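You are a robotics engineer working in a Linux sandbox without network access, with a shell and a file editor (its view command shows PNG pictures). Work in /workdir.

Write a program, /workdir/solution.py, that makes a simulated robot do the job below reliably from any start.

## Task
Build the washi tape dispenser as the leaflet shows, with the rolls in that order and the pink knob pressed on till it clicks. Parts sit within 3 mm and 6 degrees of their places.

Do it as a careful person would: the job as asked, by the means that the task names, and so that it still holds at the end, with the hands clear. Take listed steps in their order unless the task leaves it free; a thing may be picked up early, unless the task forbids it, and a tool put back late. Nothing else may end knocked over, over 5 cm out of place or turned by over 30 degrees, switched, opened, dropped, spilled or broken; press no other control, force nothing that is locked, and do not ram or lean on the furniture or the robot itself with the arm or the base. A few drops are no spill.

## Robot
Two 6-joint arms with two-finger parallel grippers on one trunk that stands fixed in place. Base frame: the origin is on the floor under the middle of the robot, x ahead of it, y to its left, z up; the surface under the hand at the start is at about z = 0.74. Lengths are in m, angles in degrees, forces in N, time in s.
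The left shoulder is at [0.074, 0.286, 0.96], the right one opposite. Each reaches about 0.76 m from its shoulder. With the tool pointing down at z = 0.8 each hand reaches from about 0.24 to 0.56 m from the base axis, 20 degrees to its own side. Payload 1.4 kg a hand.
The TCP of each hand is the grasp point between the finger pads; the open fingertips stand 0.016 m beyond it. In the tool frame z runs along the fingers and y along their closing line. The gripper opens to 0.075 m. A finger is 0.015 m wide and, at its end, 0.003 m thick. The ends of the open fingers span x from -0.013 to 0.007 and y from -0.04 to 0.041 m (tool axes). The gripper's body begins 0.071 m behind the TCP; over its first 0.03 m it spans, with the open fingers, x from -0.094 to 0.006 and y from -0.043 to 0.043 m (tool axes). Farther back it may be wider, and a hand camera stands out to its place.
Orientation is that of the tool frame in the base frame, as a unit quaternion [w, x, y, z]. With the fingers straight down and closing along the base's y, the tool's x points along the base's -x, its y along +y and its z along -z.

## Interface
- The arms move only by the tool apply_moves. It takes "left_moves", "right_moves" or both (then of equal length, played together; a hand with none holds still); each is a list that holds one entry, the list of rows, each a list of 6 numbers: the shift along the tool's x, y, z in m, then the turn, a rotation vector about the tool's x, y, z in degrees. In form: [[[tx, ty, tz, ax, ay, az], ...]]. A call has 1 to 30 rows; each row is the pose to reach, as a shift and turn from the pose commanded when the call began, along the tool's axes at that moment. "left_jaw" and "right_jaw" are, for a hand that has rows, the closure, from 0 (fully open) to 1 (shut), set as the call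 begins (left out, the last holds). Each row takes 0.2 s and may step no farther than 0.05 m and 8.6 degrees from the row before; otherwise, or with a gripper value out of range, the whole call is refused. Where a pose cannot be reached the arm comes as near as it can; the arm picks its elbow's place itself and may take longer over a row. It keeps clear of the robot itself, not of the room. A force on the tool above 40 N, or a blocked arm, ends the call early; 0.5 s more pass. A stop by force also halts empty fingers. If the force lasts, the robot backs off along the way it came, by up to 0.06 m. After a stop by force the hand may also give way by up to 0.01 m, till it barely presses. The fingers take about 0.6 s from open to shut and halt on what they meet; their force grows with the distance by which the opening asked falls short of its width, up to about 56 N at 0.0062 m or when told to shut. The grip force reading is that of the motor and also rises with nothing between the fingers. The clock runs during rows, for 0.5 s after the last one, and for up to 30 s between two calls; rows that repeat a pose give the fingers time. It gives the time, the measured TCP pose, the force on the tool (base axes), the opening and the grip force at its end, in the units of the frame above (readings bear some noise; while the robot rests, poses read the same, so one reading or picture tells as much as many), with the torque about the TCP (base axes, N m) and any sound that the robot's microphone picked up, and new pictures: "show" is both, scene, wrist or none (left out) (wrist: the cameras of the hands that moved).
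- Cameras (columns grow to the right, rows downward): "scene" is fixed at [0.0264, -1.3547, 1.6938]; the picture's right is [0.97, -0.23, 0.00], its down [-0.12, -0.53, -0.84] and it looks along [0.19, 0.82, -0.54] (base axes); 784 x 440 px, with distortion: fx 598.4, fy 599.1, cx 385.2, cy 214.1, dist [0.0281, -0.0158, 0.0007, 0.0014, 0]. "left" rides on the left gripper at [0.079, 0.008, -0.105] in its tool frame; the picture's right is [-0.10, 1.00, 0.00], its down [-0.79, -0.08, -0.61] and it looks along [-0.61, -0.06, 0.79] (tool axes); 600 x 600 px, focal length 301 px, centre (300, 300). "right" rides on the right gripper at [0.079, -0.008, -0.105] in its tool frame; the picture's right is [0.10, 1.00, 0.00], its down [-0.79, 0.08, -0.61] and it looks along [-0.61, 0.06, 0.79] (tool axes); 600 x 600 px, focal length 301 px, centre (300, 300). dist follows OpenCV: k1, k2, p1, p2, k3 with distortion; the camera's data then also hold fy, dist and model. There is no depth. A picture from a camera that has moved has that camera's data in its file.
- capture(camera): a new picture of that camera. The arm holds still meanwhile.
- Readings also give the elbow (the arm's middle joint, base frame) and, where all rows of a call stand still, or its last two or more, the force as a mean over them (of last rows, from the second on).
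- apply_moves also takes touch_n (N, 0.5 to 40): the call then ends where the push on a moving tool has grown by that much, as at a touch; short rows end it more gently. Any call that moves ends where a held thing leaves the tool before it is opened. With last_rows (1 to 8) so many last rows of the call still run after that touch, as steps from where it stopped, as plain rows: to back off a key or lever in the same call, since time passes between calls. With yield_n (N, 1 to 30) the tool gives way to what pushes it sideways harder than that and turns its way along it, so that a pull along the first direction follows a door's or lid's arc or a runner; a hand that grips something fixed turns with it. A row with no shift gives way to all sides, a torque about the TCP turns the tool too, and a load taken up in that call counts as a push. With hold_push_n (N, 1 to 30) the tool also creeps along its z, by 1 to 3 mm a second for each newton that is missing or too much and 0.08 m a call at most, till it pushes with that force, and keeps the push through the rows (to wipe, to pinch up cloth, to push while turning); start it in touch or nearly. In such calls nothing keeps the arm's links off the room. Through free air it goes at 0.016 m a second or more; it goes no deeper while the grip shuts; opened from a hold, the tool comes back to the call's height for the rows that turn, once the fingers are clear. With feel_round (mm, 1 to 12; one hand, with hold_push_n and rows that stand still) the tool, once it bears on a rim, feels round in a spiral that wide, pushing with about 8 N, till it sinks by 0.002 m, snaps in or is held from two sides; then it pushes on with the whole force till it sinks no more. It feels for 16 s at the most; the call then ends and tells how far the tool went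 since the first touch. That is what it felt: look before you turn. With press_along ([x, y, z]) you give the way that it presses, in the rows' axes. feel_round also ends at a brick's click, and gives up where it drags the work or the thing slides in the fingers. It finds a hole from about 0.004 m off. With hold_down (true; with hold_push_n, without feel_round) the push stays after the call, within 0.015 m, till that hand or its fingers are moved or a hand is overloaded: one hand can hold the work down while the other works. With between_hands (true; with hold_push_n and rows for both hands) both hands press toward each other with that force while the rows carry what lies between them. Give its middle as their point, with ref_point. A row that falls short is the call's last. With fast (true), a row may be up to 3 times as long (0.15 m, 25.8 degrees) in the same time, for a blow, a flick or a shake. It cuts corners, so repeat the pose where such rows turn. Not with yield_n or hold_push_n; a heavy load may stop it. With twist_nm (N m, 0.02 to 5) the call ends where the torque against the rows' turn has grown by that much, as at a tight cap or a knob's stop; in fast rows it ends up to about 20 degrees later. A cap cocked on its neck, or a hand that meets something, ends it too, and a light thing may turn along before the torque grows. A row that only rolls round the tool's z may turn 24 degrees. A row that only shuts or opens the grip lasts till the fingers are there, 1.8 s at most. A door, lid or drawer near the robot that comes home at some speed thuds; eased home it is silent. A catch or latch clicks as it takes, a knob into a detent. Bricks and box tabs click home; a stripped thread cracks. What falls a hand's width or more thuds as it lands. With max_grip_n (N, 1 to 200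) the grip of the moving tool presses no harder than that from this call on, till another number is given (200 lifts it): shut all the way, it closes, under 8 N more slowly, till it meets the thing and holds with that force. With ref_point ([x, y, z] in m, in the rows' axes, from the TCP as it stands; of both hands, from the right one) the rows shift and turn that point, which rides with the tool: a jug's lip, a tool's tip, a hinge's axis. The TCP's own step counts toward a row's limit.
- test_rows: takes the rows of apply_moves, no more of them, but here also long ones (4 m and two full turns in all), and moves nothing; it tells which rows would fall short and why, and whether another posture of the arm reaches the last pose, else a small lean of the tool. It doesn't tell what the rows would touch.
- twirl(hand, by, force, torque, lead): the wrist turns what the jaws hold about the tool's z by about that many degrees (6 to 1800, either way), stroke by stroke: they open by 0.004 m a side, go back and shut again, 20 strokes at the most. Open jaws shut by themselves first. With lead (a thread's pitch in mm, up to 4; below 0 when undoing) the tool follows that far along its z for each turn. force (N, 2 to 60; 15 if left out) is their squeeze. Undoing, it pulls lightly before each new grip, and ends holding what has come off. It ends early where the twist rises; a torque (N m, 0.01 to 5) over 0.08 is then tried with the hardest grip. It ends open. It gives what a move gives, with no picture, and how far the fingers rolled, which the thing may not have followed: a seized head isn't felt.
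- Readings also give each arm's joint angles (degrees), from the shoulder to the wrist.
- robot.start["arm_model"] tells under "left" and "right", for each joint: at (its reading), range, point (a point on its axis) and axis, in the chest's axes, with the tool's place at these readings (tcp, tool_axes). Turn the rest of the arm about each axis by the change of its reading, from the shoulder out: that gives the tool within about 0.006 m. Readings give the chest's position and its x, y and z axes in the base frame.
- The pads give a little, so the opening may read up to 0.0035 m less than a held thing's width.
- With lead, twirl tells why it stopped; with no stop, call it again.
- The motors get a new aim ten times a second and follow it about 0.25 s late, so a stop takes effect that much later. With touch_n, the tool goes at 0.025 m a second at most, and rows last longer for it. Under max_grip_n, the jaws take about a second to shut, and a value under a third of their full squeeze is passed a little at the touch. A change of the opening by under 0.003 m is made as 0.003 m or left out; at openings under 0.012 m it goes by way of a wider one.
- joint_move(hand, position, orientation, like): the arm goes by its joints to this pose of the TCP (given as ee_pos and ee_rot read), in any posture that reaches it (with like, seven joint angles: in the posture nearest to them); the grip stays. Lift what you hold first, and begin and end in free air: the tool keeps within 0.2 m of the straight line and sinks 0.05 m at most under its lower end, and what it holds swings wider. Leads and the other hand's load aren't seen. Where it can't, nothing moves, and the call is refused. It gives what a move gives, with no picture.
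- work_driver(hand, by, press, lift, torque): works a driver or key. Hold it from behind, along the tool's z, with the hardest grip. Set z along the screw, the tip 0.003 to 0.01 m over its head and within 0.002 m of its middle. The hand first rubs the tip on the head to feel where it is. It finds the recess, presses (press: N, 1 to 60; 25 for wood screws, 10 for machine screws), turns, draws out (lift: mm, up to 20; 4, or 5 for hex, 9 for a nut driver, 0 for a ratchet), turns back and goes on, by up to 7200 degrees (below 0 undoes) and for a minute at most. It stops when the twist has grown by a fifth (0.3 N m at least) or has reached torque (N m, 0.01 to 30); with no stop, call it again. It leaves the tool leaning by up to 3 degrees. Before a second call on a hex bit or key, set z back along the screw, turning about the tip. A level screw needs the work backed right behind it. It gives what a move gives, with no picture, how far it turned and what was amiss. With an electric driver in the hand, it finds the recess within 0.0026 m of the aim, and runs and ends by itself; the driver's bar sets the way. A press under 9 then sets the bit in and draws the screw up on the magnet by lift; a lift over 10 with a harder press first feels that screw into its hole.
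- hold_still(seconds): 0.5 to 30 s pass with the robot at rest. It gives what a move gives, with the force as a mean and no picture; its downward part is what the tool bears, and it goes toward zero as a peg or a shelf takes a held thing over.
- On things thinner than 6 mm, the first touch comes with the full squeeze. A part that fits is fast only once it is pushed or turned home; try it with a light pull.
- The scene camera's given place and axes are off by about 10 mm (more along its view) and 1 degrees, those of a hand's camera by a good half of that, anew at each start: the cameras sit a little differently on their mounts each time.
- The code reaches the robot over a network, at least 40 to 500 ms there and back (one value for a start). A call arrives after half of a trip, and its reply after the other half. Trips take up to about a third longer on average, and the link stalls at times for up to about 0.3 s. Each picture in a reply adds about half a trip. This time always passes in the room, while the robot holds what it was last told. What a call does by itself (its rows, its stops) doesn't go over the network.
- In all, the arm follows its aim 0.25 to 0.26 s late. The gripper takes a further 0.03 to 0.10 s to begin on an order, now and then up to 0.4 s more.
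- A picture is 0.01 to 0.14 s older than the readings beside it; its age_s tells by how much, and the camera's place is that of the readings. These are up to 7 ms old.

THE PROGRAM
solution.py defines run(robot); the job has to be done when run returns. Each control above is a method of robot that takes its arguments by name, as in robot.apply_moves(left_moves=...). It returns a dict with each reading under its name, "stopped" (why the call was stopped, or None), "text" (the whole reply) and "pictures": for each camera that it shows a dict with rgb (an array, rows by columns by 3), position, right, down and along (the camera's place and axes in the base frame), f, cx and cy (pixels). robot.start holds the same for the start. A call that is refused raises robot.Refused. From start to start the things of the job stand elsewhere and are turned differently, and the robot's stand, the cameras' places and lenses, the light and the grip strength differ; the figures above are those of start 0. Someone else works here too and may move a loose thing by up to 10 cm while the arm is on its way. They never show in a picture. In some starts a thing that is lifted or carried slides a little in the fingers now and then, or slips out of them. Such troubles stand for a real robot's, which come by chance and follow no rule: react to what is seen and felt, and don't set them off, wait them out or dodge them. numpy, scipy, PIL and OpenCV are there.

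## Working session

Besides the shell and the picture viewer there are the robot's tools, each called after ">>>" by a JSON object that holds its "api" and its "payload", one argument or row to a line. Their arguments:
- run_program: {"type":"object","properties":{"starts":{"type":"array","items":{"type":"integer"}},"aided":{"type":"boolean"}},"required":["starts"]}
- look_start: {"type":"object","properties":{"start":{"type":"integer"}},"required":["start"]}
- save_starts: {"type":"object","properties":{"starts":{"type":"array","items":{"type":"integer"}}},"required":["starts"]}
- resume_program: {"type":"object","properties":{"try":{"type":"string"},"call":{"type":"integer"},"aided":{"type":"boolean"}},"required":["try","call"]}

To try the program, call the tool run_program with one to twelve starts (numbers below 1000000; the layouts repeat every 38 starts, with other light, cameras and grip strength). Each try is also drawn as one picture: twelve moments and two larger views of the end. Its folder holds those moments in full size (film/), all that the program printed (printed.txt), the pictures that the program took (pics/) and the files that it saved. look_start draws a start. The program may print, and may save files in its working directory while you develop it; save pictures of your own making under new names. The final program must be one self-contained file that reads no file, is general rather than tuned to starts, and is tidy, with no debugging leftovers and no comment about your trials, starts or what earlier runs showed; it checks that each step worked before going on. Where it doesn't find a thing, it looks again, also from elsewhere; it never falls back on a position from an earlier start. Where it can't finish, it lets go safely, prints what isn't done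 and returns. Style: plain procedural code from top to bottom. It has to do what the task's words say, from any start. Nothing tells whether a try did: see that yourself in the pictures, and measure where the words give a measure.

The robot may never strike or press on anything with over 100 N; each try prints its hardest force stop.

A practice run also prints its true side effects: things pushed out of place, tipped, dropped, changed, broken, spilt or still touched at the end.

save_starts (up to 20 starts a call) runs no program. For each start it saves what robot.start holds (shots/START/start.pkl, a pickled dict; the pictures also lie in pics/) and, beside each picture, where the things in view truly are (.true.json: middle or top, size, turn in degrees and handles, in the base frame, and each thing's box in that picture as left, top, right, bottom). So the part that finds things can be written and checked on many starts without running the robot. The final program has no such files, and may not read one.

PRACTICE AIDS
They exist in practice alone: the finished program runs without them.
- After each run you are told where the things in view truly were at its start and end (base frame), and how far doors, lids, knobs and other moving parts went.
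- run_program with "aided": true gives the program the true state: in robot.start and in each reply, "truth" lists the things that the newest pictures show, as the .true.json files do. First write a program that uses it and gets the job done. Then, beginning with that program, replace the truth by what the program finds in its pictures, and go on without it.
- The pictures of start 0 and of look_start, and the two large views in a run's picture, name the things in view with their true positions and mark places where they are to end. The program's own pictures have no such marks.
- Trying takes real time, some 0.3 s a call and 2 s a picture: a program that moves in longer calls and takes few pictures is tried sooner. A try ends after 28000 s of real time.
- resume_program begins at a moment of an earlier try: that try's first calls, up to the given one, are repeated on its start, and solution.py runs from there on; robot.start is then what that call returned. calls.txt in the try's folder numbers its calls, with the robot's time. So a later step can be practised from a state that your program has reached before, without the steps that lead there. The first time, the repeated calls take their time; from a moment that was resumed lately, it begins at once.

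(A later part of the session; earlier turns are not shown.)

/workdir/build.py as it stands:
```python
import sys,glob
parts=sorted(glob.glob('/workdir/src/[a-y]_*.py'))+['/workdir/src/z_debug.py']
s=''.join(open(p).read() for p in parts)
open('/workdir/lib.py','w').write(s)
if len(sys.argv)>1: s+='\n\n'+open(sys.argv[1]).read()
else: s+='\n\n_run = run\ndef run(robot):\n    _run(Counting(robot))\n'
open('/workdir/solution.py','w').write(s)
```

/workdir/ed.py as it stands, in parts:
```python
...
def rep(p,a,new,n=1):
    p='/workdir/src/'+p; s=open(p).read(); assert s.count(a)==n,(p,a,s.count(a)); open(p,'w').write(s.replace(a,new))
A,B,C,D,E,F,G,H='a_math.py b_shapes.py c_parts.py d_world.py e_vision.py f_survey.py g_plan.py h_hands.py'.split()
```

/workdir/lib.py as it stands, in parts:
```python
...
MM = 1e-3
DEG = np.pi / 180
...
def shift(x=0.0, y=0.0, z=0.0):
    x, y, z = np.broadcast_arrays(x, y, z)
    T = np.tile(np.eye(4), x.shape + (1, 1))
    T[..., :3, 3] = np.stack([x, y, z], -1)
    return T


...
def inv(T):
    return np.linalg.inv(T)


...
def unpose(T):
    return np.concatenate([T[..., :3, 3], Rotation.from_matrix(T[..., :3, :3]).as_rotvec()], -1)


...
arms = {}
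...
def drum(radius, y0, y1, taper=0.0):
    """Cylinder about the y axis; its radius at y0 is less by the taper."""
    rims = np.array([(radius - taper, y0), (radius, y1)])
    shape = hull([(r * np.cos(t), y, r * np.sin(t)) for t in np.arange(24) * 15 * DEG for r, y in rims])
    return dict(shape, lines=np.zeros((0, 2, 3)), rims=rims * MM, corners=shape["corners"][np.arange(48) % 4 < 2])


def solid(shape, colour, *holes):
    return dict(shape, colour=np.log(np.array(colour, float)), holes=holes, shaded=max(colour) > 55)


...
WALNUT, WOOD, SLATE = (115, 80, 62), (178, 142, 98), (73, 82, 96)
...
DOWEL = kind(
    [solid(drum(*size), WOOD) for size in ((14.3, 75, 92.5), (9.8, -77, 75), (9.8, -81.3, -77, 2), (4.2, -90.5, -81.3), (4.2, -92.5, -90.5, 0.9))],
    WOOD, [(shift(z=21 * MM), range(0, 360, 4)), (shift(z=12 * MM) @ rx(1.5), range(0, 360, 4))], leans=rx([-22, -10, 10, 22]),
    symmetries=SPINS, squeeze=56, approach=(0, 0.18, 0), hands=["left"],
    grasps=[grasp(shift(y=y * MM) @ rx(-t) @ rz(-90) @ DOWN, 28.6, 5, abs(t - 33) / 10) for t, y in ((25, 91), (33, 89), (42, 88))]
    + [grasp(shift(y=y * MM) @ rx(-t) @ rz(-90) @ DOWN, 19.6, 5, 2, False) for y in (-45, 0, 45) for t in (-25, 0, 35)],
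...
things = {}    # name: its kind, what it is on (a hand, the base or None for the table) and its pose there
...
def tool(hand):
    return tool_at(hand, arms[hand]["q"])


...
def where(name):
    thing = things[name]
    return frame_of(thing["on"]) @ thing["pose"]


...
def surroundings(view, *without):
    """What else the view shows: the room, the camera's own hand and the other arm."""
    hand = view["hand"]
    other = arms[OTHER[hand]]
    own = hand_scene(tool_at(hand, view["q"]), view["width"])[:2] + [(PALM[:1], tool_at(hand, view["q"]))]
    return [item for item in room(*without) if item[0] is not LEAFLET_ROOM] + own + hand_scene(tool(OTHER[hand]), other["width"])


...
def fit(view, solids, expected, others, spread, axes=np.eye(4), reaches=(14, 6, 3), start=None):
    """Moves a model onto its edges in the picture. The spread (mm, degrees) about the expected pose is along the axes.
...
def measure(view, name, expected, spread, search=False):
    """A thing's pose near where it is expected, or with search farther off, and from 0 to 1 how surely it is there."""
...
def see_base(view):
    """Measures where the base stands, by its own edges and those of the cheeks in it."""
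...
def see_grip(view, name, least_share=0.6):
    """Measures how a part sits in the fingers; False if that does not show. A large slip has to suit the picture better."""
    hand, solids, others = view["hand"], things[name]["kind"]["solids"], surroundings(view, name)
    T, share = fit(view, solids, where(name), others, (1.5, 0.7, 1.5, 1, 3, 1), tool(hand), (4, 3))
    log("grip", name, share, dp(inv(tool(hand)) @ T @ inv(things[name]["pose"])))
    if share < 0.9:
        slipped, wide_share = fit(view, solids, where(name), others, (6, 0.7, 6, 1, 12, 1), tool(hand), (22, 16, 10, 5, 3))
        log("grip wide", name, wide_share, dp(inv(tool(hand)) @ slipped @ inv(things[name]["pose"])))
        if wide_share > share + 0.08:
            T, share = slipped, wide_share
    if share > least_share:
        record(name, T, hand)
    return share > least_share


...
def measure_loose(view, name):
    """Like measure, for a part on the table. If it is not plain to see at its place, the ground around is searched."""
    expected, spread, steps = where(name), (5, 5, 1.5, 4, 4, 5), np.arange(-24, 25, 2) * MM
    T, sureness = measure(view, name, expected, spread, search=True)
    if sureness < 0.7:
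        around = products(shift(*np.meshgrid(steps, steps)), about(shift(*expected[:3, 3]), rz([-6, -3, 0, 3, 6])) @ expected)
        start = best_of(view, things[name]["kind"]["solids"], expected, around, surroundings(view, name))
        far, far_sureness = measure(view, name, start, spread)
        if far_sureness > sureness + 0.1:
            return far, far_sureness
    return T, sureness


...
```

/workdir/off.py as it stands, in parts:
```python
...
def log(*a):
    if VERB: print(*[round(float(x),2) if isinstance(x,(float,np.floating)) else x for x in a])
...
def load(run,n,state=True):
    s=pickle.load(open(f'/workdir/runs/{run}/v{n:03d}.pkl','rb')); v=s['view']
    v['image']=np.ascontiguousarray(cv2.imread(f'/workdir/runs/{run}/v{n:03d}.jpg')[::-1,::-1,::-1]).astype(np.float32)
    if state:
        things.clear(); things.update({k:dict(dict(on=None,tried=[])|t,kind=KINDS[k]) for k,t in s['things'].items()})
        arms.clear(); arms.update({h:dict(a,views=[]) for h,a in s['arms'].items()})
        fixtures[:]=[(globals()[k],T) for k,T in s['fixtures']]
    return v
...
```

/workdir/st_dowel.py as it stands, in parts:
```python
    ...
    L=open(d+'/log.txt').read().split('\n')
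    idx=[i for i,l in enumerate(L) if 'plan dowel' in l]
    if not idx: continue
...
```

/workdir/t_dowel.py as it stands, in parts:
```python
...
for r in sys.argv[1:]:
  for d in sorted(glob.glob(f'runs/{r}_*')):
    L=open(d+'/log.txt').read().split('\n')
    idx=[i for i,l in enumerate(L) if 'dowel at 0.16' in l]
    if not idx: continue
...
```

View /workdir/v/m.jpg

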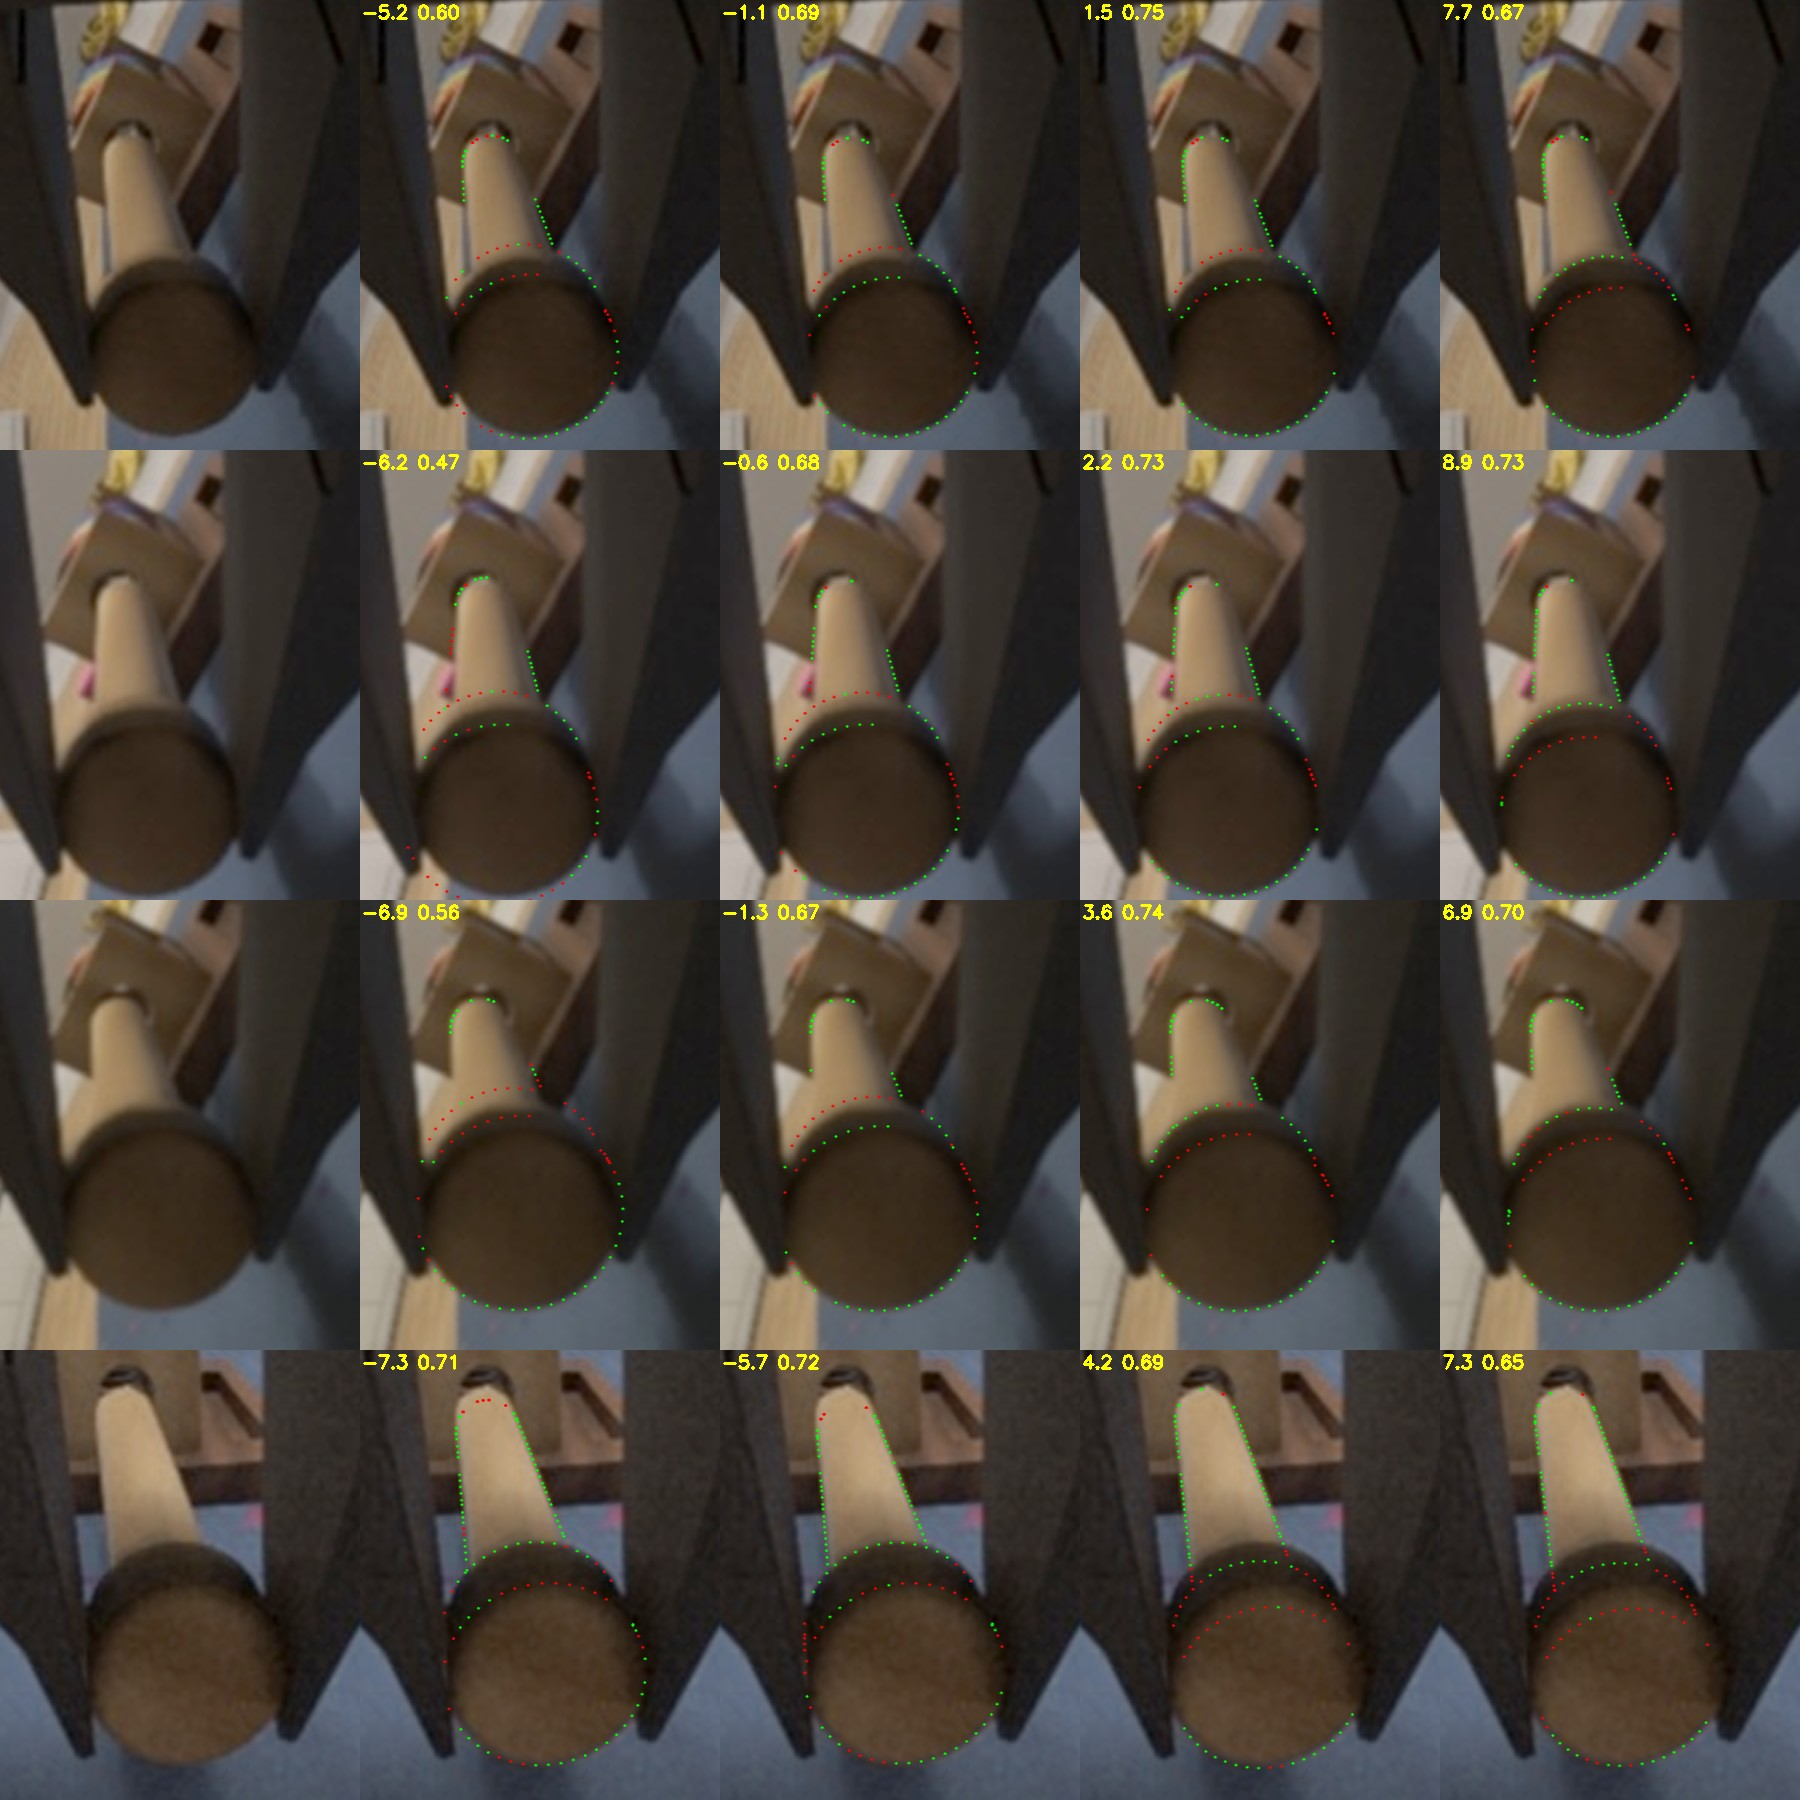

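```bash
cd /workdir; grep -n "^def measure" -A22 src/f_survey.py; cat > t_dowel3.py <<'E'
exec(open('off.py').read())
import glob,re
def variant(f,shaded):
    S=[solid(drum(14.3,75,92.5),f*np.array(WOOD))]+DOWEL['solids'][1:]
    S[0]['shaded']=shaded
    return S
V={'old':DOWEL['solids'],'d55':variant(0.55,True),'d70':variant(0.7,True)}
for r in sys.argv[1:]:
  for d in sorted(glob.glob(f'runs/{r}_*')):
    L=open(d+'/log.txt').read().split('\n')
    idx=[i for i,l in enumerate(L) if 'dowel at 0.16' in l]
    if not idx: continue
    i0=[i for i,l in enumerate(L[:idx[0]]) if 'plan dowel' in l][-1]
    ns=[int(v.split('VIEW')[1].split()[0]) for v in L[i0:idx[0]] if 'VIEW' in l or 'VIEW' in v] if False else [int(v.split('VIEW')[1].split()[0]) for v in L[i0:idx[0]] if 'VIEW' in v]
    line=d[5:].replace('start','')
    for key,S in V.items():
        DOWEL['solids']=S
        v=load(d[5:],ns[0]); E=where('dowel')
        T,s=measure_loose(v,'dowel')
        line+=f" | {key} {np.round(((T@shift(y=.085))-(E@shift(y=.085)))[:3,3]/MM,1)} {s:.2f}"
        load(d[5:],ns[-3]); P0=things['dowel']['pose']; P=P0
        ray=(P0@shift(y=0.085))[:3,3]-arms['left']['mount'][:3,3]; ray/=np.linalg.norm(ray)
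        for n in ns[-3:]:
            v=load(d[5:],n); things['dowel']['pose']=P
            if n!=ns[-3]: see_base(v)
            see_grip(v,'dowel'); P=things['dowel']['pose']
        line+=f" g {((P@shift(y=0.085))[:3,3]-(P0@shift(y=0.085))[:3,3])@ray/MM:.1f}"
    print(line,flush=True)
E
(python3 t_dowel3.py 051 > /tmp/a1.txt &  python3 t_dowel3.py 052 > /tmp/a2.txt; wait); cat /tmp/a1.txt /tmp/a2.txt | tr -s ' '
```

```text
149:def measure(view, name, expected, spread, search=False):
150-    """A thing's pose near where it is expected, or with search farther off, and from 0 to 1 how surely it is there."""
151-    what, others = things[name]["kind"], surroundings(view, name)
152-    T, share = fit(view, what["solids"], expected, others, spread, reaches=(8, 5, 3))
153-    if search and share < 0.9:
154-        far, far_share = fit(view, what["solids"], expected, others, np.array(spread) * [2, 2, 1, 2.5, 2.5, 2], reaches=(24, 16, 10, 5, 3))
155-        if far_share > share + 0.04:
156-            T, share = far, far_share
157-    in_sight, match = coloured(view, what, T, others)
158-    log("measure", name, share, in_sight, match, unpose(T @ shift(*-expected[:3, 3]) @ inv(expected @ shift(*-expected[:3, 3])))[3:] / DEG, (T - expected)[:3, 3] / MM)
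159-    return T, share * min(1, match / (0.45 if what["hollow"] else 0.7)) * min(1, in_sight / 0.3)
160-
161-
162-def sightings(views, name, rests, heights=(0,)):
163-    """Where the views seem to show a loose part: pairs of sureness and pose, the surest first."""
164-    what, found = things[name]["kind"], []
165-    scene = room(name)
166-    taken = [item for item in scene if any(item[0] is thing["kind"]["solids"] for thing in things.values())]
167-    for height in heights:
168-        for rest, yaws in rests:
169-            likely = [(score - 0.5 * distance(T, view["camera"]), view, T) for view in views
170-                      for score, T in guesses(view, what, shift(z=BOARD_TOP + height) @ rest, yaws, 4 if what["colour"] == WOOD else 2)
171-                      if (clearance(carry(T, what["inner"]), taken) < 0).mean() < 0.3
051_214 | old [ 1.8 -4.8 -4.1] 0.84 g -0.1 | d55 [ 1.5 -3.3 -3.4] 0.88 g 0.1 | d70 [ 1.5 -4.1 -3.9] 0.86 g 0.2
051_221 | old [ 1.2 -5.1 -3.9] 0.82 g 3.3 | d55 [ 1. -3.9 -3.7] 0.81 g 3.2 | d70 [ 1. -4.2 -3.8] 0.81 g 3.1
051_224 | old [ 1.8 -1.2 1. ] 0.92 g -0.4 | d55 [ 1.7 -1.4 0.9] 0.87 g 0.5 | d70 [ 1.8 -1.2 1. ] 0.88 g -0.0
051_231 | old [ 1.9 -3.8 -1.8] 0.91 g 3.6 | d55 [ 1.8 -5.4 -2.6] 0.91 g 3.9 | d70 [ 1.8 -5. -2.4] 0.91 g 3.9
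051_243 | old [ 0.2 -1. -0. ] 0.79 g 0.3 | d55 [ 0.1 -1.3 -0.3] 0.75 g 0.1 | d70 [ 0.2 -1.1 -0.2] 0.81 g 0.2
051_248 | old [1.7 0.5 0.6] 0.91 g 1.8 | d55 [ 1.1 -3.8 -2.2] 0.85 g 2.2 | d70 [ 1.1 -3.7 -2.2] 0.86 g 2.0
051_251 | old [ 4.2 -5.8 -2.5] 0.77 g -1.7 | d55 [ 3.8 -3.7 -1.3] 0.81 g 1.4 | d70 [ 3.6 -2.8 0.5] 0.80 g 0.9
051_252 | old [ 2.3 -4.3 -1.6] 0.76 g 2.6 | d55 [ 1.9 -3.8 -1.3] 0.75 g 2.9 | d70 [ 2. -2.9 -0.3] 0.74 g 3.6
051_257 | old [ 1.8 -3.2 1. ] 0.84 g -1.0 | d55 [2.5 4. 4.7] 0.88 g -0.4 | d70 [2.5 3.8 4.6] 0.86 g -0.5
051_258 | old [ 1.3 -3.4 -4.1] 0.81 g 2.1 | d55 [ 0.9 -2.3 -3.4] 0.79 g 2.1 | d70 [ 1. -2.1 -3.1] 0.76 g 2.2
051_260 | old [1.8 1.5 2.1] 0.81 g 3.8 | d55 [1.9 0.6 1.8] 0.81 g 3.7 | d70 [1.9 0.7 1.8] 0.76 g 3.5
051_265 | old [ 0.7 -4. -1.5] 0.90 g -0.5 | d55 [ 0.6 -4.7 -1.9] 0.87 g -0.4 | d70 [ 0.6 -4.6 -1.8] 0.89 g -0.5
052_267 | old [ 1.7 -4.9 -1.3] 0.87 g 0.8 | d55 [ 1.4 -4.8 -1.9] 0.79 g 1.9 | d70 [ 1.6 -4.1 -0.7] 0.81 g 2.2
052_268 | old [2.2 3.5 1.9] 0.86 g 4.9 | d55 [1.6 2.1 1.4] 0.76 g 4.8 | d70 [2.3 3. 1.6] 0.75 g 4.6
052_270 | old [ 2.4 -3.5 -0.3] 0.88 g -2.7 | d55 [ 2.3 -2.2 0.4] 0.84 g -1.2 | d70 [ 2.3 -2.4 0.4] 0.83 g -1.3
052_271 | old [ 0.1 -3.4 -3.4] 0.83 g 6.0 | d55 [ 0.2 -2.6 -2.8] 0.79 g -6.8 | d70 [ 0.1 -2.7 -2.9] 0.80 g 0.9
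052_273 | old [ 1.6 -3.7 -4. ] 0.84 g 4.3 | d55 [ 1.5 -3.8 -4.1] 0.84 g 4.3 | d70 [ 1.5 -3.9 -4.1] 0.85 g 4.3
052_274 | old [ 2.5 -4.5 -2.8] 0.79 g -0.5 | d55 [ 1.9 -3. -2.4] 0.75 g 3.9 | d70 [ 2.2 -3.7 -2.8] 0.78 g 3.6
052_275 | old [ 0.4 -4.4 -2.2] 0.87 g -1.0 | d55 [ 0.4 -4.2 -2. ] 0.85 g -1.0 | d70 [ 0.4 -4.1 -2. ] 0.89 g -1.1
052_276 | old [ 2.2 -6.6 -4.7] 0.84 g 1.1 | d55 [ 2. -3.9 -3.2] 0.76 g 2.3 | d70 [2.4 1.1 0.8] 0.84 g 1.3
052_277 | old [ 0.7 -2.5 -2.9] 0.79 g -1.4 | d55 [ 0.7 -2.9 -3.1] 0.84 g -1.4 | d70 [ 0.7 -2.7 -2.9] 0.81 g -1.4
052_278 | old [ 2.2 -5.6 -3.5] 0.81 g -1.6 | d55 [1.4 2.7 2.4] 0.85 g -1.9 | d70 [ 1.7 -3. -1. ] 0.82 g -1.8
052_279 | old [-0.1 -7.1 -3.4] 0.88 g -2.5 | d55 [ 0.1 -4.9 -2.3] 0.82 g -0.9 | d70 [ 0. -5.4 -2.5] 0.82 g -0.8
052_297 | old [ 2.2 -5.7 -4.7] 0.79 g 5.1 | d55 [ 1.9 -4.5 -3.9] 0.83 g 4.7 | d70 [ 2. -5.4 -4.5] 0.82 g 4.8
```

```bash
cd /workdir; awk '$1>=329 && $1<=366 && $2=="left"' runs/051_start251/moves.txt | cut -d' ' -f1,3-17,21-23 | column -t; grep -n "start=" src/*.py | head; sed -n 60,117p src/a_math.py
```

```text
src/e_vision.py:94:def fit(view, solids, expected, others, spread, axes=np.eye(4), reaches=(14, 6, 3), start=None):
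src/f_survey.py:91:    T, share = fit(view, tips, shift(), [(roots + PALM[:1], T)], (6, 6, 8, 0.4, 0.4, 0.4), reaches=(5, 3, 3), start=T)


def carry(T, points):
    return points @ np.swapaxes(T[..., :3, :3], -1, -2) + T[..., None, :3, 3]


def products(A, B):
    """Every pose of A times every pose of B."""
    return (A.reshape(-1, 1, 4, 4) @ B.reshape(1, -1, 4, 4)).reshape(-1, 4, 4)


def distance(A, B):
    return np.linalg.norm((A - B)[..., :3, 3], axis=-1)


def about(centre, T):
    """The motion T made about the pose centre."""
    return centre @ T @ inv(centre)


def between(A, B, n):
    """n poses on the straight way from A to B, B being the last."""
    x = unpose(inv(A) @ B)
    return np.array([A @ pose(x * k / n) for k in range(1, n + 1)])


# ---------------------------------------------------------------- arms

UPPER_ARM, FOREARM, ELBOW_BEND = 0.264, 0.25224, 13.76 * DEG
SHOULDER_OUT, WRIST_LINK, TCP_FROM_WRIST = 0.02, 0.074, np.array([0.044, 0, 0.1663])
LOW = np.array([-140, -88, 22, -88, -88, -118]) * DEG
HIGH = np.array([140, 118, 175, 88, 88, 118]) * DEG
DOWN = ry(180)

arms = {}


def links(q):
    """Elbow, forearm's end, wrist and tool for joint angles q, seen from the arm's foot."""
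    q = np.moveaxis(q, -1, 0)
    elbow = turn(2, q[0]) @ shift(SHOULDER_OUT) @ turn(1, q[1]) @ shift(z=UPPER_ARM)
    forearm = elbow @ turn(1, q[2] - ELBOW_BEND) @ shift(z=FOREARM)
    wrist = forearm @ turn(1, q[3] + ELBOW_BEND) @ shift(z=WRIST_LINK) @ DOWN
    return elbow, forearm, wrist, wrist @ turn(0, q[4]) @ turn(2, q[5]) @ DOWN @ shift(*TCP_FROM_WRIST)


def angles(T):
    """Joint angles that put the tool at T, seen from the arm's foot."""
    w = T[..., :3, 3] - T[..., :3, :3] @ TCP_FROM_WRIST
    swing = np.arctan2(w[..., 1], w[..., 0])
    R = turn(2, -swing) @ T @ DOWN
    pitch = np.arctan2(R[..., 0, 2], R[..., 2, 2])
    out = np.hypot(w[..., 0], w[..., 1]) - SHOULDER_OUT + WRIST_LINK * np.sin(pitch)
    up = w[..., 2] + WRIST_LINK * np.cos(pitch)
    bend = np.arccos(np.clip((out**2 + up**2 - UPPER_ARM**2 - FOREARM**2) / (2 * UPPER_ARM * FOREARM), -1, 1))
    lift = np.arctan2(out, up) - np.arctan2(FOREARM * np.sin(bend), UPPER_ARM + FOREARM * np.cos(bend))
    return np.stack([swing, lift, bend + ELBOW_BEND, pitch + np.pi - lift - bend - ELBOW_BEND,
                     np.arcsin(np.clip(-R[..., 1, 2], -1, 1)), np.arctan2(R[..., 1, 0], R[..., 1, 1])], -1)bash: column: command not found
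```

```bash
cd /workdir; awk '$1>=329 && $1<=366 && $2=="left"' runs/051_start251/moves.txt | cut -d' ' -f1,3-17,21-23 | awk '{printf "%s ", $1; for(i=2;i<=7;i++) printf "%6.1f", $i; printf " |"; for(i=8;i<=13;i++) printf "%6.2f", $i; printf " |"; for(i=14;i<=NF;i++) printf "%6.1f", $i; print ""}'
```

```text
329   14.6  52.2 106.4 -35.0 -45.0 -98.0 | -0.06  0.23 -0.43  0.16 -0.53 -0.07 |  -1.0  -0.8   0.3 621.9 360.8 788.8
330   14.6  52.3 106.5 -35.6 -45.0 -97.8 | -0.04  0.12 -0.56  0.75 -0.54 -0.35 |  -0.1  -0.2  -0.1 622.0 360.7 788.7
331   14.6  52.3 106.5 -35.6 -45.0 -97.8 | -0.04  0.12 -0.56  0.75 -0.53 -0.35 |  -1.7  -0.6   0.6 622.0 360.7 788.7
332   14.1  53.0 106.2 -36.2 -45.2 -98.3 | -0.12  0.23 -0.21 -0.95 -0.51 -0.04 |  -1.2  -0.1  -0.3 623.7 355.7 786.7
333   12.2  52.9 108.2 -39.0 -43.5 -96.4 | -0.15 -0.81 -0.17 -0.13 -0.02  0.18 |  -0.3   0.6   0.3 620.6 340.5 782.6
334   12.2  52.9 108.2 -39.2 -43.7 -96.2 | -0.20 -0.82 -0.22  0.05  0.12  0.03 |  -0.1   0.4  -0.6 620.6 340.1 782.9
335   10.6  52.1 109.1 -40.3 -40.3 -94.4 | -1.16 -0.50  0.15 -0.79 -1.14  0.30 |  -0.1   3.7  -0.7 622.9 333.8 785.5
336   10.5  52.2 109.1 -40.7 -40.3 -94.0 | -1.15 -0.57  0.07 -0.38 -1.17 -0.02 |  -0.4   2.1  -0.1 623.0 333.8 785.5
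337   10.5  52.2 109.1 -40.7 -40.2 -94.0 | -1.14 -0.57  0.07 -0.37 -1.19 -0.02 |  -0.4   3.0  -0.3 623.0 333.8 785.5
338   12.6  52.6 108.2 -38.6 -43.7 -96.3 |  0.18  0.25 -0.89  0.73 -0.52 -0.50 |  -0.6  -0.5   0.2 620.5 342.2 784.4
339   10.5  51.7 109.5 -40.2 -40.2 -94.5 | -1.41 -0.26 -0.05 -0.94 -1.03  0.46 |  -0.4   3.5  -0.3 621.3 333.6 786.1
340   10.5  51.7 109.6 -40.5 -40.1 -94.2 | -1.38 -0.27 -0.14 -0.65 -1.13  0.22 |  -0.6   1.7   0.8 621.3 333.6 786.2
341   12.8  52.3 107.3 -36.8 -43.8 -97.0 | -0.01  0.33 -0.21 -0.44 -0.28  0.18 |  -1.8  -1.0  -0.6 622.0 343.6 785.7
342   10.4  51.8 109.2 -40.0 -39.8 -94.4 | -1.43 -0.31  0.12 -0.71 -1.20  0.43 |   0.5   3.2   0.2 622.6 333.4 786.0
343   10.4  51.8 109.3 -40.3 -39.7 -94.1 | -1.42 -0.33  0.07 -0.45 -1.23  0.16 |   0.3   2.8   0.2 622.7 333.4 786.1
344   12.8  53.2 106.3 -36.4 -44.2 -97.3 |  0.06  0.04 -0.18 -0.10 -0.37  0.06 |  -1.6  -0.5  -0.3 624.7 343.1 783.2
345   10.4  52.7 108.2 -40.3 -40.3 -94.3 | -1.58 -0.53  0.27 -0.12 -1.02  0.19 |  -1.0   3.1  -0.5 626.2 333.1 784.9
346   10.4  52.7 108.2 -40.5 -40.3 -94.2 | -1.56 -0.57  0.21  0.11 -1.06  0.06 |   0.4   3.7  -0.6 626.2 333.0 784.9
347   12.6  53.1 106.3 -36.3 -44.2 -97.1 |  0.16  0.17 -0.34 -0.19 -0.40 -0.04 |  -2.1  -1.3   0.4 624.4 341.6 782.8
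348   10.1  52.5 108.0 -39.8 -39.3 -94.0 | -1.65 -0.41  0.08 -0.43 -1.70  0.14 |  -1.2   4.5  -0.1 627.0 332.9 784.6
349   10.1  52.6 108.1 -40.3 -39.3 -93.8 | -1.64 -0.50 -0.03  0.07 -1.70 -0.08 |   0.3   3.9   0.0 627.1 332.9 784.5
350   10.1  52.6 108.1 -40.3 -39.3 -93.8 | -1.62 -0.51 -0.01  0.07 -1.73 -0.09 |   0.4   4.0   0.0 627.2 332.8 784.5
351   12.7  53.2 106.4 -36.6 -44.2 -96.9 |  0.09  0.27 -0.83  0.68 -0.50 -0.29 |  -0.5  -0.2  -0.2 624.6 342.3 783.1
352   10.0  52.3 108.5 -39.9 -39.2 -94.2 | -1.71 -0.39  0.17 -0.41 -1.85  0.38 |  -0.3   3.9  -0.2 625.6 332.2 785.0
353   10.0  52.3 108.6 -40.2 -39.2 -93.9 | -1.70 -0.44  0.09 -0.10 -1.89  0.10 |   0.2   3.2   0.2 625.7 332.2 785.0
354   12.6  53.1 106.9 -36.9 -43.8 -96.9 |  0.08  0.12 -0.58  0.25 -0.61  0.02 |  -0.7  -0.8   0.7 622.9 342.2 781.7
355   10.0  51.8 109.2 -40.1 -38.9 -94.0 | -1.77 -0.33 -0.21 -0.37 -1.85  0.45 |   0.2   3.6  -1.1 623.5 332.2 785.5
356   10.0  51.8 109.2 -40.2 -38.9 -93.8 | -1.75 -0.36 -0.22 -0.25 -1.90  0.35 |  -0.4   4.4   0.0 623.6 332.2 785.5
357   12.6  53.2 106.5 -36.6 -44.1 -96.8 |  0.12  0.10 -0.32  0.02 -0.41 -0.16 |  -0.3   0.3   1.9 624.2 341.5 782.5
358    9.9  52.3 108.9 -40.6 -38.9 -93.8 | -1.72 -0.30 -0.11 -0.25 -1.97  0.26 |  -1.5   3.7   1.2 624.9 331.9 784.2
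359    9.9  52.3 109.0 -41.0 -38.8 -93.5 | -1.68 -0.34 -0.23  0.20 -2.05 -0.01 |  -0.5   3.6   0.6 625.0 331.9 784.5
360    9.9  52.3 109.0 -41.0 -38.8 -93.5 | -1.66 -0.33 -0.21  0.19 -2.07 -0.01 |   0.7   3.7   0.4 625.1 331.8 784.6
361   12.4  53.0 106.7 -37.0 -43.7 -96.2 |  0.21  0.26 -0.62  0.61 -0.72 -0.75 |  -0.3  -0.3   0.1 624.2 341.0 783.3
362    8.3  52.5 107.8 -39.7 -40.5 -93.6 | -0.18 -0.45  0.19 -0.26 -0.28  0.07 |   0.2   0.6  -0.5 628.2 312.1 786.2
363    8.3  52.6 107.9 -40.2 -40.5 -93.3 | -0.18 -0.55  0.08  0.25 -0.28 -0.29 |   1.3   0.6  -0.6 628.2 312.2 786.2
364    8.3  52.6 107.9 -40.3 -40.5 -93.3 | -0.17 -0.55  0.05  0.28 -0.28 -0.29 |   1.4  -0.3  -1.2 628.1 312.1 786.1
365    4.5  51.9 110.8 -44.7 -36.4 -90.3 | -0.32 -0.46  0.09  0.31 -0.50 -0.03 |   1.9  -0.6  -0.9 624.7 285.3 786.9
366    4.5  51.9 110.8 -44.7 -36.4 -90.2 | -0.32 -0.47  0.08  0.36 -0.50 -0.15 |   1.7  -0.1  -0.6 624.7 285.3 786.9
```

```bash
cd /workdir; cp -r src src_052; cat ed.py; python3 - <<'E'
exec(open('/workdir/ed.py').read())
rep(E,'''def fit(view, solids, expected, others, spread, axes=np.eye(4), reaches=(14, 6, 3), start=None):
    """Moves a model onto its edges in the picture. The spread (mm, degrees) about the expected pose is along the axes.

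    Returns the pose and the share of its edges that were found.
    """
    turned = np.kron(np.eye(2), axes[:3, :3].T @ expected[:3, :3])
    prior = turned.T @ np.diag((np.array(spread) * ([MM] * 3 + [DEG] * 3)) ** -2.0) @ turned
''','''def fit(view, solids, expected, others, spread, axes=np.eye(4), reaches=(14, 6, 3), start=None, end_on=False):
    """Moves a model onto its edges in the picture. The spread (mm, degrees) about the expected pose is along the axes.

    A thing that is seen end on keeps its place along its y. Returns the pose and the share of its edges that were found.
    """
    turned = np.kron(np.eye(2), axes[:3, :3].T @ expected[:3, :3])
    prior = turned.T @ np.diag((np.array(spread) * ([MM] * 3 + [DEG] * 3)) ** -2.0) @ turned
    prior[1, 1] += end_on / (0.2 * MM) ** 2
''')
rep(F,'''def measure(view, name, expected, spread, search=False):''','''def measure(view, name, expected, spread, search=False, end_on=False):''')
rep(F,'''    T, share = fit(view, what["solids"], expected, others, spread, reaches=(8, 5, 3))
    if search and share < 0.9:
        far, far_share = fit(view, what["solids"], expected, others, np.array(spread) * [2, 2, 1, 2.5, 2.5, 2], reaches=(24, 16, 10, 5, 3))
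''','''    T, share = fit(view, what["solids"], expected, others, spread, reaches=(8, 5, 3), end_on=end_on)
    if search and share < 0.9:
        wide = np.array(spread) * [2, 2, 1, 2.5, 2.5, 2]
        far, far_share = fit(view, what["solids"], expected, others, wide, reaches=(24, 16, 10, 5, 3), end_on=end_on)
''')
rep(H,'''    hand, solids, others = view["hand"], things[name]["kind"]["solids"], surroundings(view, name)
    T, share = fit(view, solids, where(name), others, (1.5, 0.7, 1.5, 1, 3, 1), tool(hand), (4, 3))
''','''    hand, solids, others, end_on = view["hand"], things[name]["kind"]["solids"], surroundings(view, name), name == "dowel"
    T, share = fit(view, solids, where(name), others, (1.5, 0.7, 1.5, 1, 3, 1), tool(hand), (4, 3), end_on=end_on)
''')
rep(H,'''tool(hand), (22, 16, 10, 5, 3))''','''tool(hand), (22, 16, 10, 5, 3), end_on=end_on)''')
rep(H,'''    T, sureness = measure(view, name, expected, spread, search=True)
    if sureness < 0.7:''','''    T, sureness = measure(view, name, expected, spread, search=True, end_on=name == "dowel")
    if sureness < 0.7:''')
E
python3 build.py; cat > t_dowel4.py <<'E'
exec(open('off.py').read())
import glob,re
def variant(f,shaded):
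    S=[solid(drum(14.3,75,92.5),f*np.array(WOOD))]+DOWEL['solids'][1:]
    S[0]['shaded']=shaded
    return S
V={'old':DOWEL['solids'],'d55':variant(0.55,True)}
for r in sys.argv[1:]:
  for d in sorted(glob.glob(f'runs/{r}_*')):
    L=open(d+'/log.txt').read().split('\n')
    idx=[i for i,l in enumerate(L) if 'dowel at 0.16' in l]
    if not idx: continue
    i0=[i for i,l in enumerate(L[:idx[0]]) if 'plan dowel' in l][-1]
    ns=[int(v.split('VIEW')[1].split()[0]) for v in L[i0:idx[0]] if 'VIEW' in v]
    line=d[5:].replace('start','')
    for key,S in V.items():
        DOWEL['solids']=S
        v=load(d[5:],ns[0]); E=where('dowel')
        T,s=measure_loose(v,'dowel')
        line+=f" | {key} {np.round(((T@shift(y=.085))-(E@shift(y=.085)))[:3,3]/MM,1)} {np.round(unpose(T@inv(E))[3:]/DEG,1)} {s:.2f}"
    print(line,flush=True)
E
(python3 t_dowel4.py 051 > /tmp/a1.txt &  python3 t_dowel4.py 052 > /tmp/a2.txt; wait); cat /tmp/a1.txt /tmp/a2.txt | tr -s ' '
```

```text
def sub(p,a,b,new):
    p='/workdir/src/'+p; s=open(p).read(); i=s.index(a); j=s.index(b,i) if b else len(s)
    open(p,'w').write(s[:i]+new+s[j:])
def rep(p,a,new,n=1):
    p='/workdir/src/'+p; s=open(p).read(); assert s.count(a)==n,(p,a,s.count(a)); open(p,'w').write(s.replace(a,new))
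A,B,C,D,E,F,G,H='a_math.py b_shapes.py c_parts.py d_world.py e_vision.py f_survey.py g_plan.py h_hands.py'.split()
051_214 | old [ 1.9 0. -0.5] [-0.5 6.3 0. ] 0.78 | d55 [ 2. 0. -0.6] [-0.5 12.7 -0. ] 0.80
051_221 | old [ 1.5 0. -0.6] [ -0.4 -12. -0.6] 0.82 | d55 [ 1.2 0. -0.5] [-0.7 14.1 -0.4] 0.82
051_224 | old [ 2. -0.1 1.5] [ 0.6 0.3 -0.1] 0.90 | d55 [ 1.9 -0.1 1.4] [ 0.6 0.5 -0.1] 0.86
051_231 | old [2.2 0. 0.6] [ 0.1 4.6 -0.3] 0.92 | d55 [2.2 0. 0.8] [-0. 9.5 -0.3] 0.88
051_243 | old [ 0.3 -0. 0.4] [ 0.4 0. -0. ] 0.80 | d55 [ 0.3 -0. 0.3] [ 0.3 0.1 -0. ] 0.76
051_248 | old [ 1.6 -0. 0.3] [ 0.1 7.1 -0.3] 0.93 | d55 [ 1.5 -0. 0.4] [ 0.1 9.2 -0.3] 0.83
051_251 | old [ 4. -0. 0.2] [-0.1 2. -0.1] 0.73 | d55 [ 3.5 -0. 1.4] [0.4 2. 0.2] 0.81
051_252 | old [2.1 0. 1.7] [ 0.1 7.1 -0.1] 0.78 | d55 [2.1 0. 1.7] [ 0.1 6.7 -0.1] 0.75
051_257 | old [ 2.2 -0.1 2.5] [1.6 3.2 0.9] 0.92 | d55 [ 2.2 -0.1 2.7] [1.8 7.7 0.7] 0.82
051_258 | old [ 1.8 0. -1.7] [-0.9 -9. -0.4] 0.81 | d55 [ 1.1 -0. -2. ] [-0.7 -0.3 -0.2] 0.81
051_260 | old [ 1.6 -0. 1.1] [ 0.4 7.2 -0.2] 0.85 | d55 [ 1.5 -0. 1.2] [ 0.5 9.5 -0.2] 0.81
051_265 | old [1. 0. 1.2] [ 0.2 5.9 -0.3] 0.87 | d55 [0.8 0. 1.2] [ 0.2 10.3 -0.1] 0.84
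052_267 | old [2. 0. 2.1] [ 0.4 5.9 -0.2] 0.89 | d55 [ 2. -0. 1.3] [ 0.4 1. -0.2] 0.78
052_268 | old [ 2. 0. -0.6] [-0.5 -7.3 -0.7] 0.77 | d55 [ 1.7 0. -0.1] [-0.4 10.2 -0.4] 0.80
052_270 | old [ 2.3 -0.1 1. ] [ 0.2 2.9 -0.1] 0.83 | d55 [ 2.2 -0.1 1.3] [ 0.3 1.8 -0. ] 0.82
052_271 | old [ 0.8 -0. 0. ] [0. 7.7 0.4] 0.78 | d55 [ 1. -0. -0.1] [ 0.2 12.7 0.3] 0.79
052_273 | old [ 1.6 -0.1 -1.6] [-0.5 9.2 -0.5] 0.83 | d55 [ 1.6 0. -1.3] [-0.6 6.5 -0.5] 0.84
052_274 | old [2.6 0.1 0.4] [-0.4 4.8 -0.3] 0.79 | d55 [ 1.4 0. -0.5] [-0.4 0.6 0.3] 0.75
052_275 | old [ 0.9 -0.1 -0. ] [0.2 3.7 0.1] 0.87 | d55 [ 0.7 -0.1 0. ] [0.2 4.2 0.3] 0.84
052_276 | old [2.7 0. 0.2] [-0.1 5.7 -0.1] 0.79 | d55 [ 2.4 0. -0. ] [-0.2 9.9 -0. ] 0.80
052_277 | old [ 0.4 -0. -1.4] [-0.3 -1.3 -0.4] 0.76 | d55 [ 0.4 -0. -1.4] [-0.3 -0.2 -0.3] 0.80
052_278 | old [ 1.6 -0. 0.7] [0.5 5.4 0.2] 0.80 | d55 [ 1.5 -0. 0.9] [0.6 3.4 0.3] 0.86
052_279 | old [ 1. -0. 2.2] [ 0.5 -6.5 -0.2] 0.86 | d55 [ 0.5 -0. 0. ] [-0.1 0.2 -0.1] 0.76
052_297 | old [ 2.6 0. -0.7] [-0.5 9.8 -0.4] 0.79 | d55 [ 2.3 0. -0.5] [-0.5 14.4 -0.3] 0.81
```

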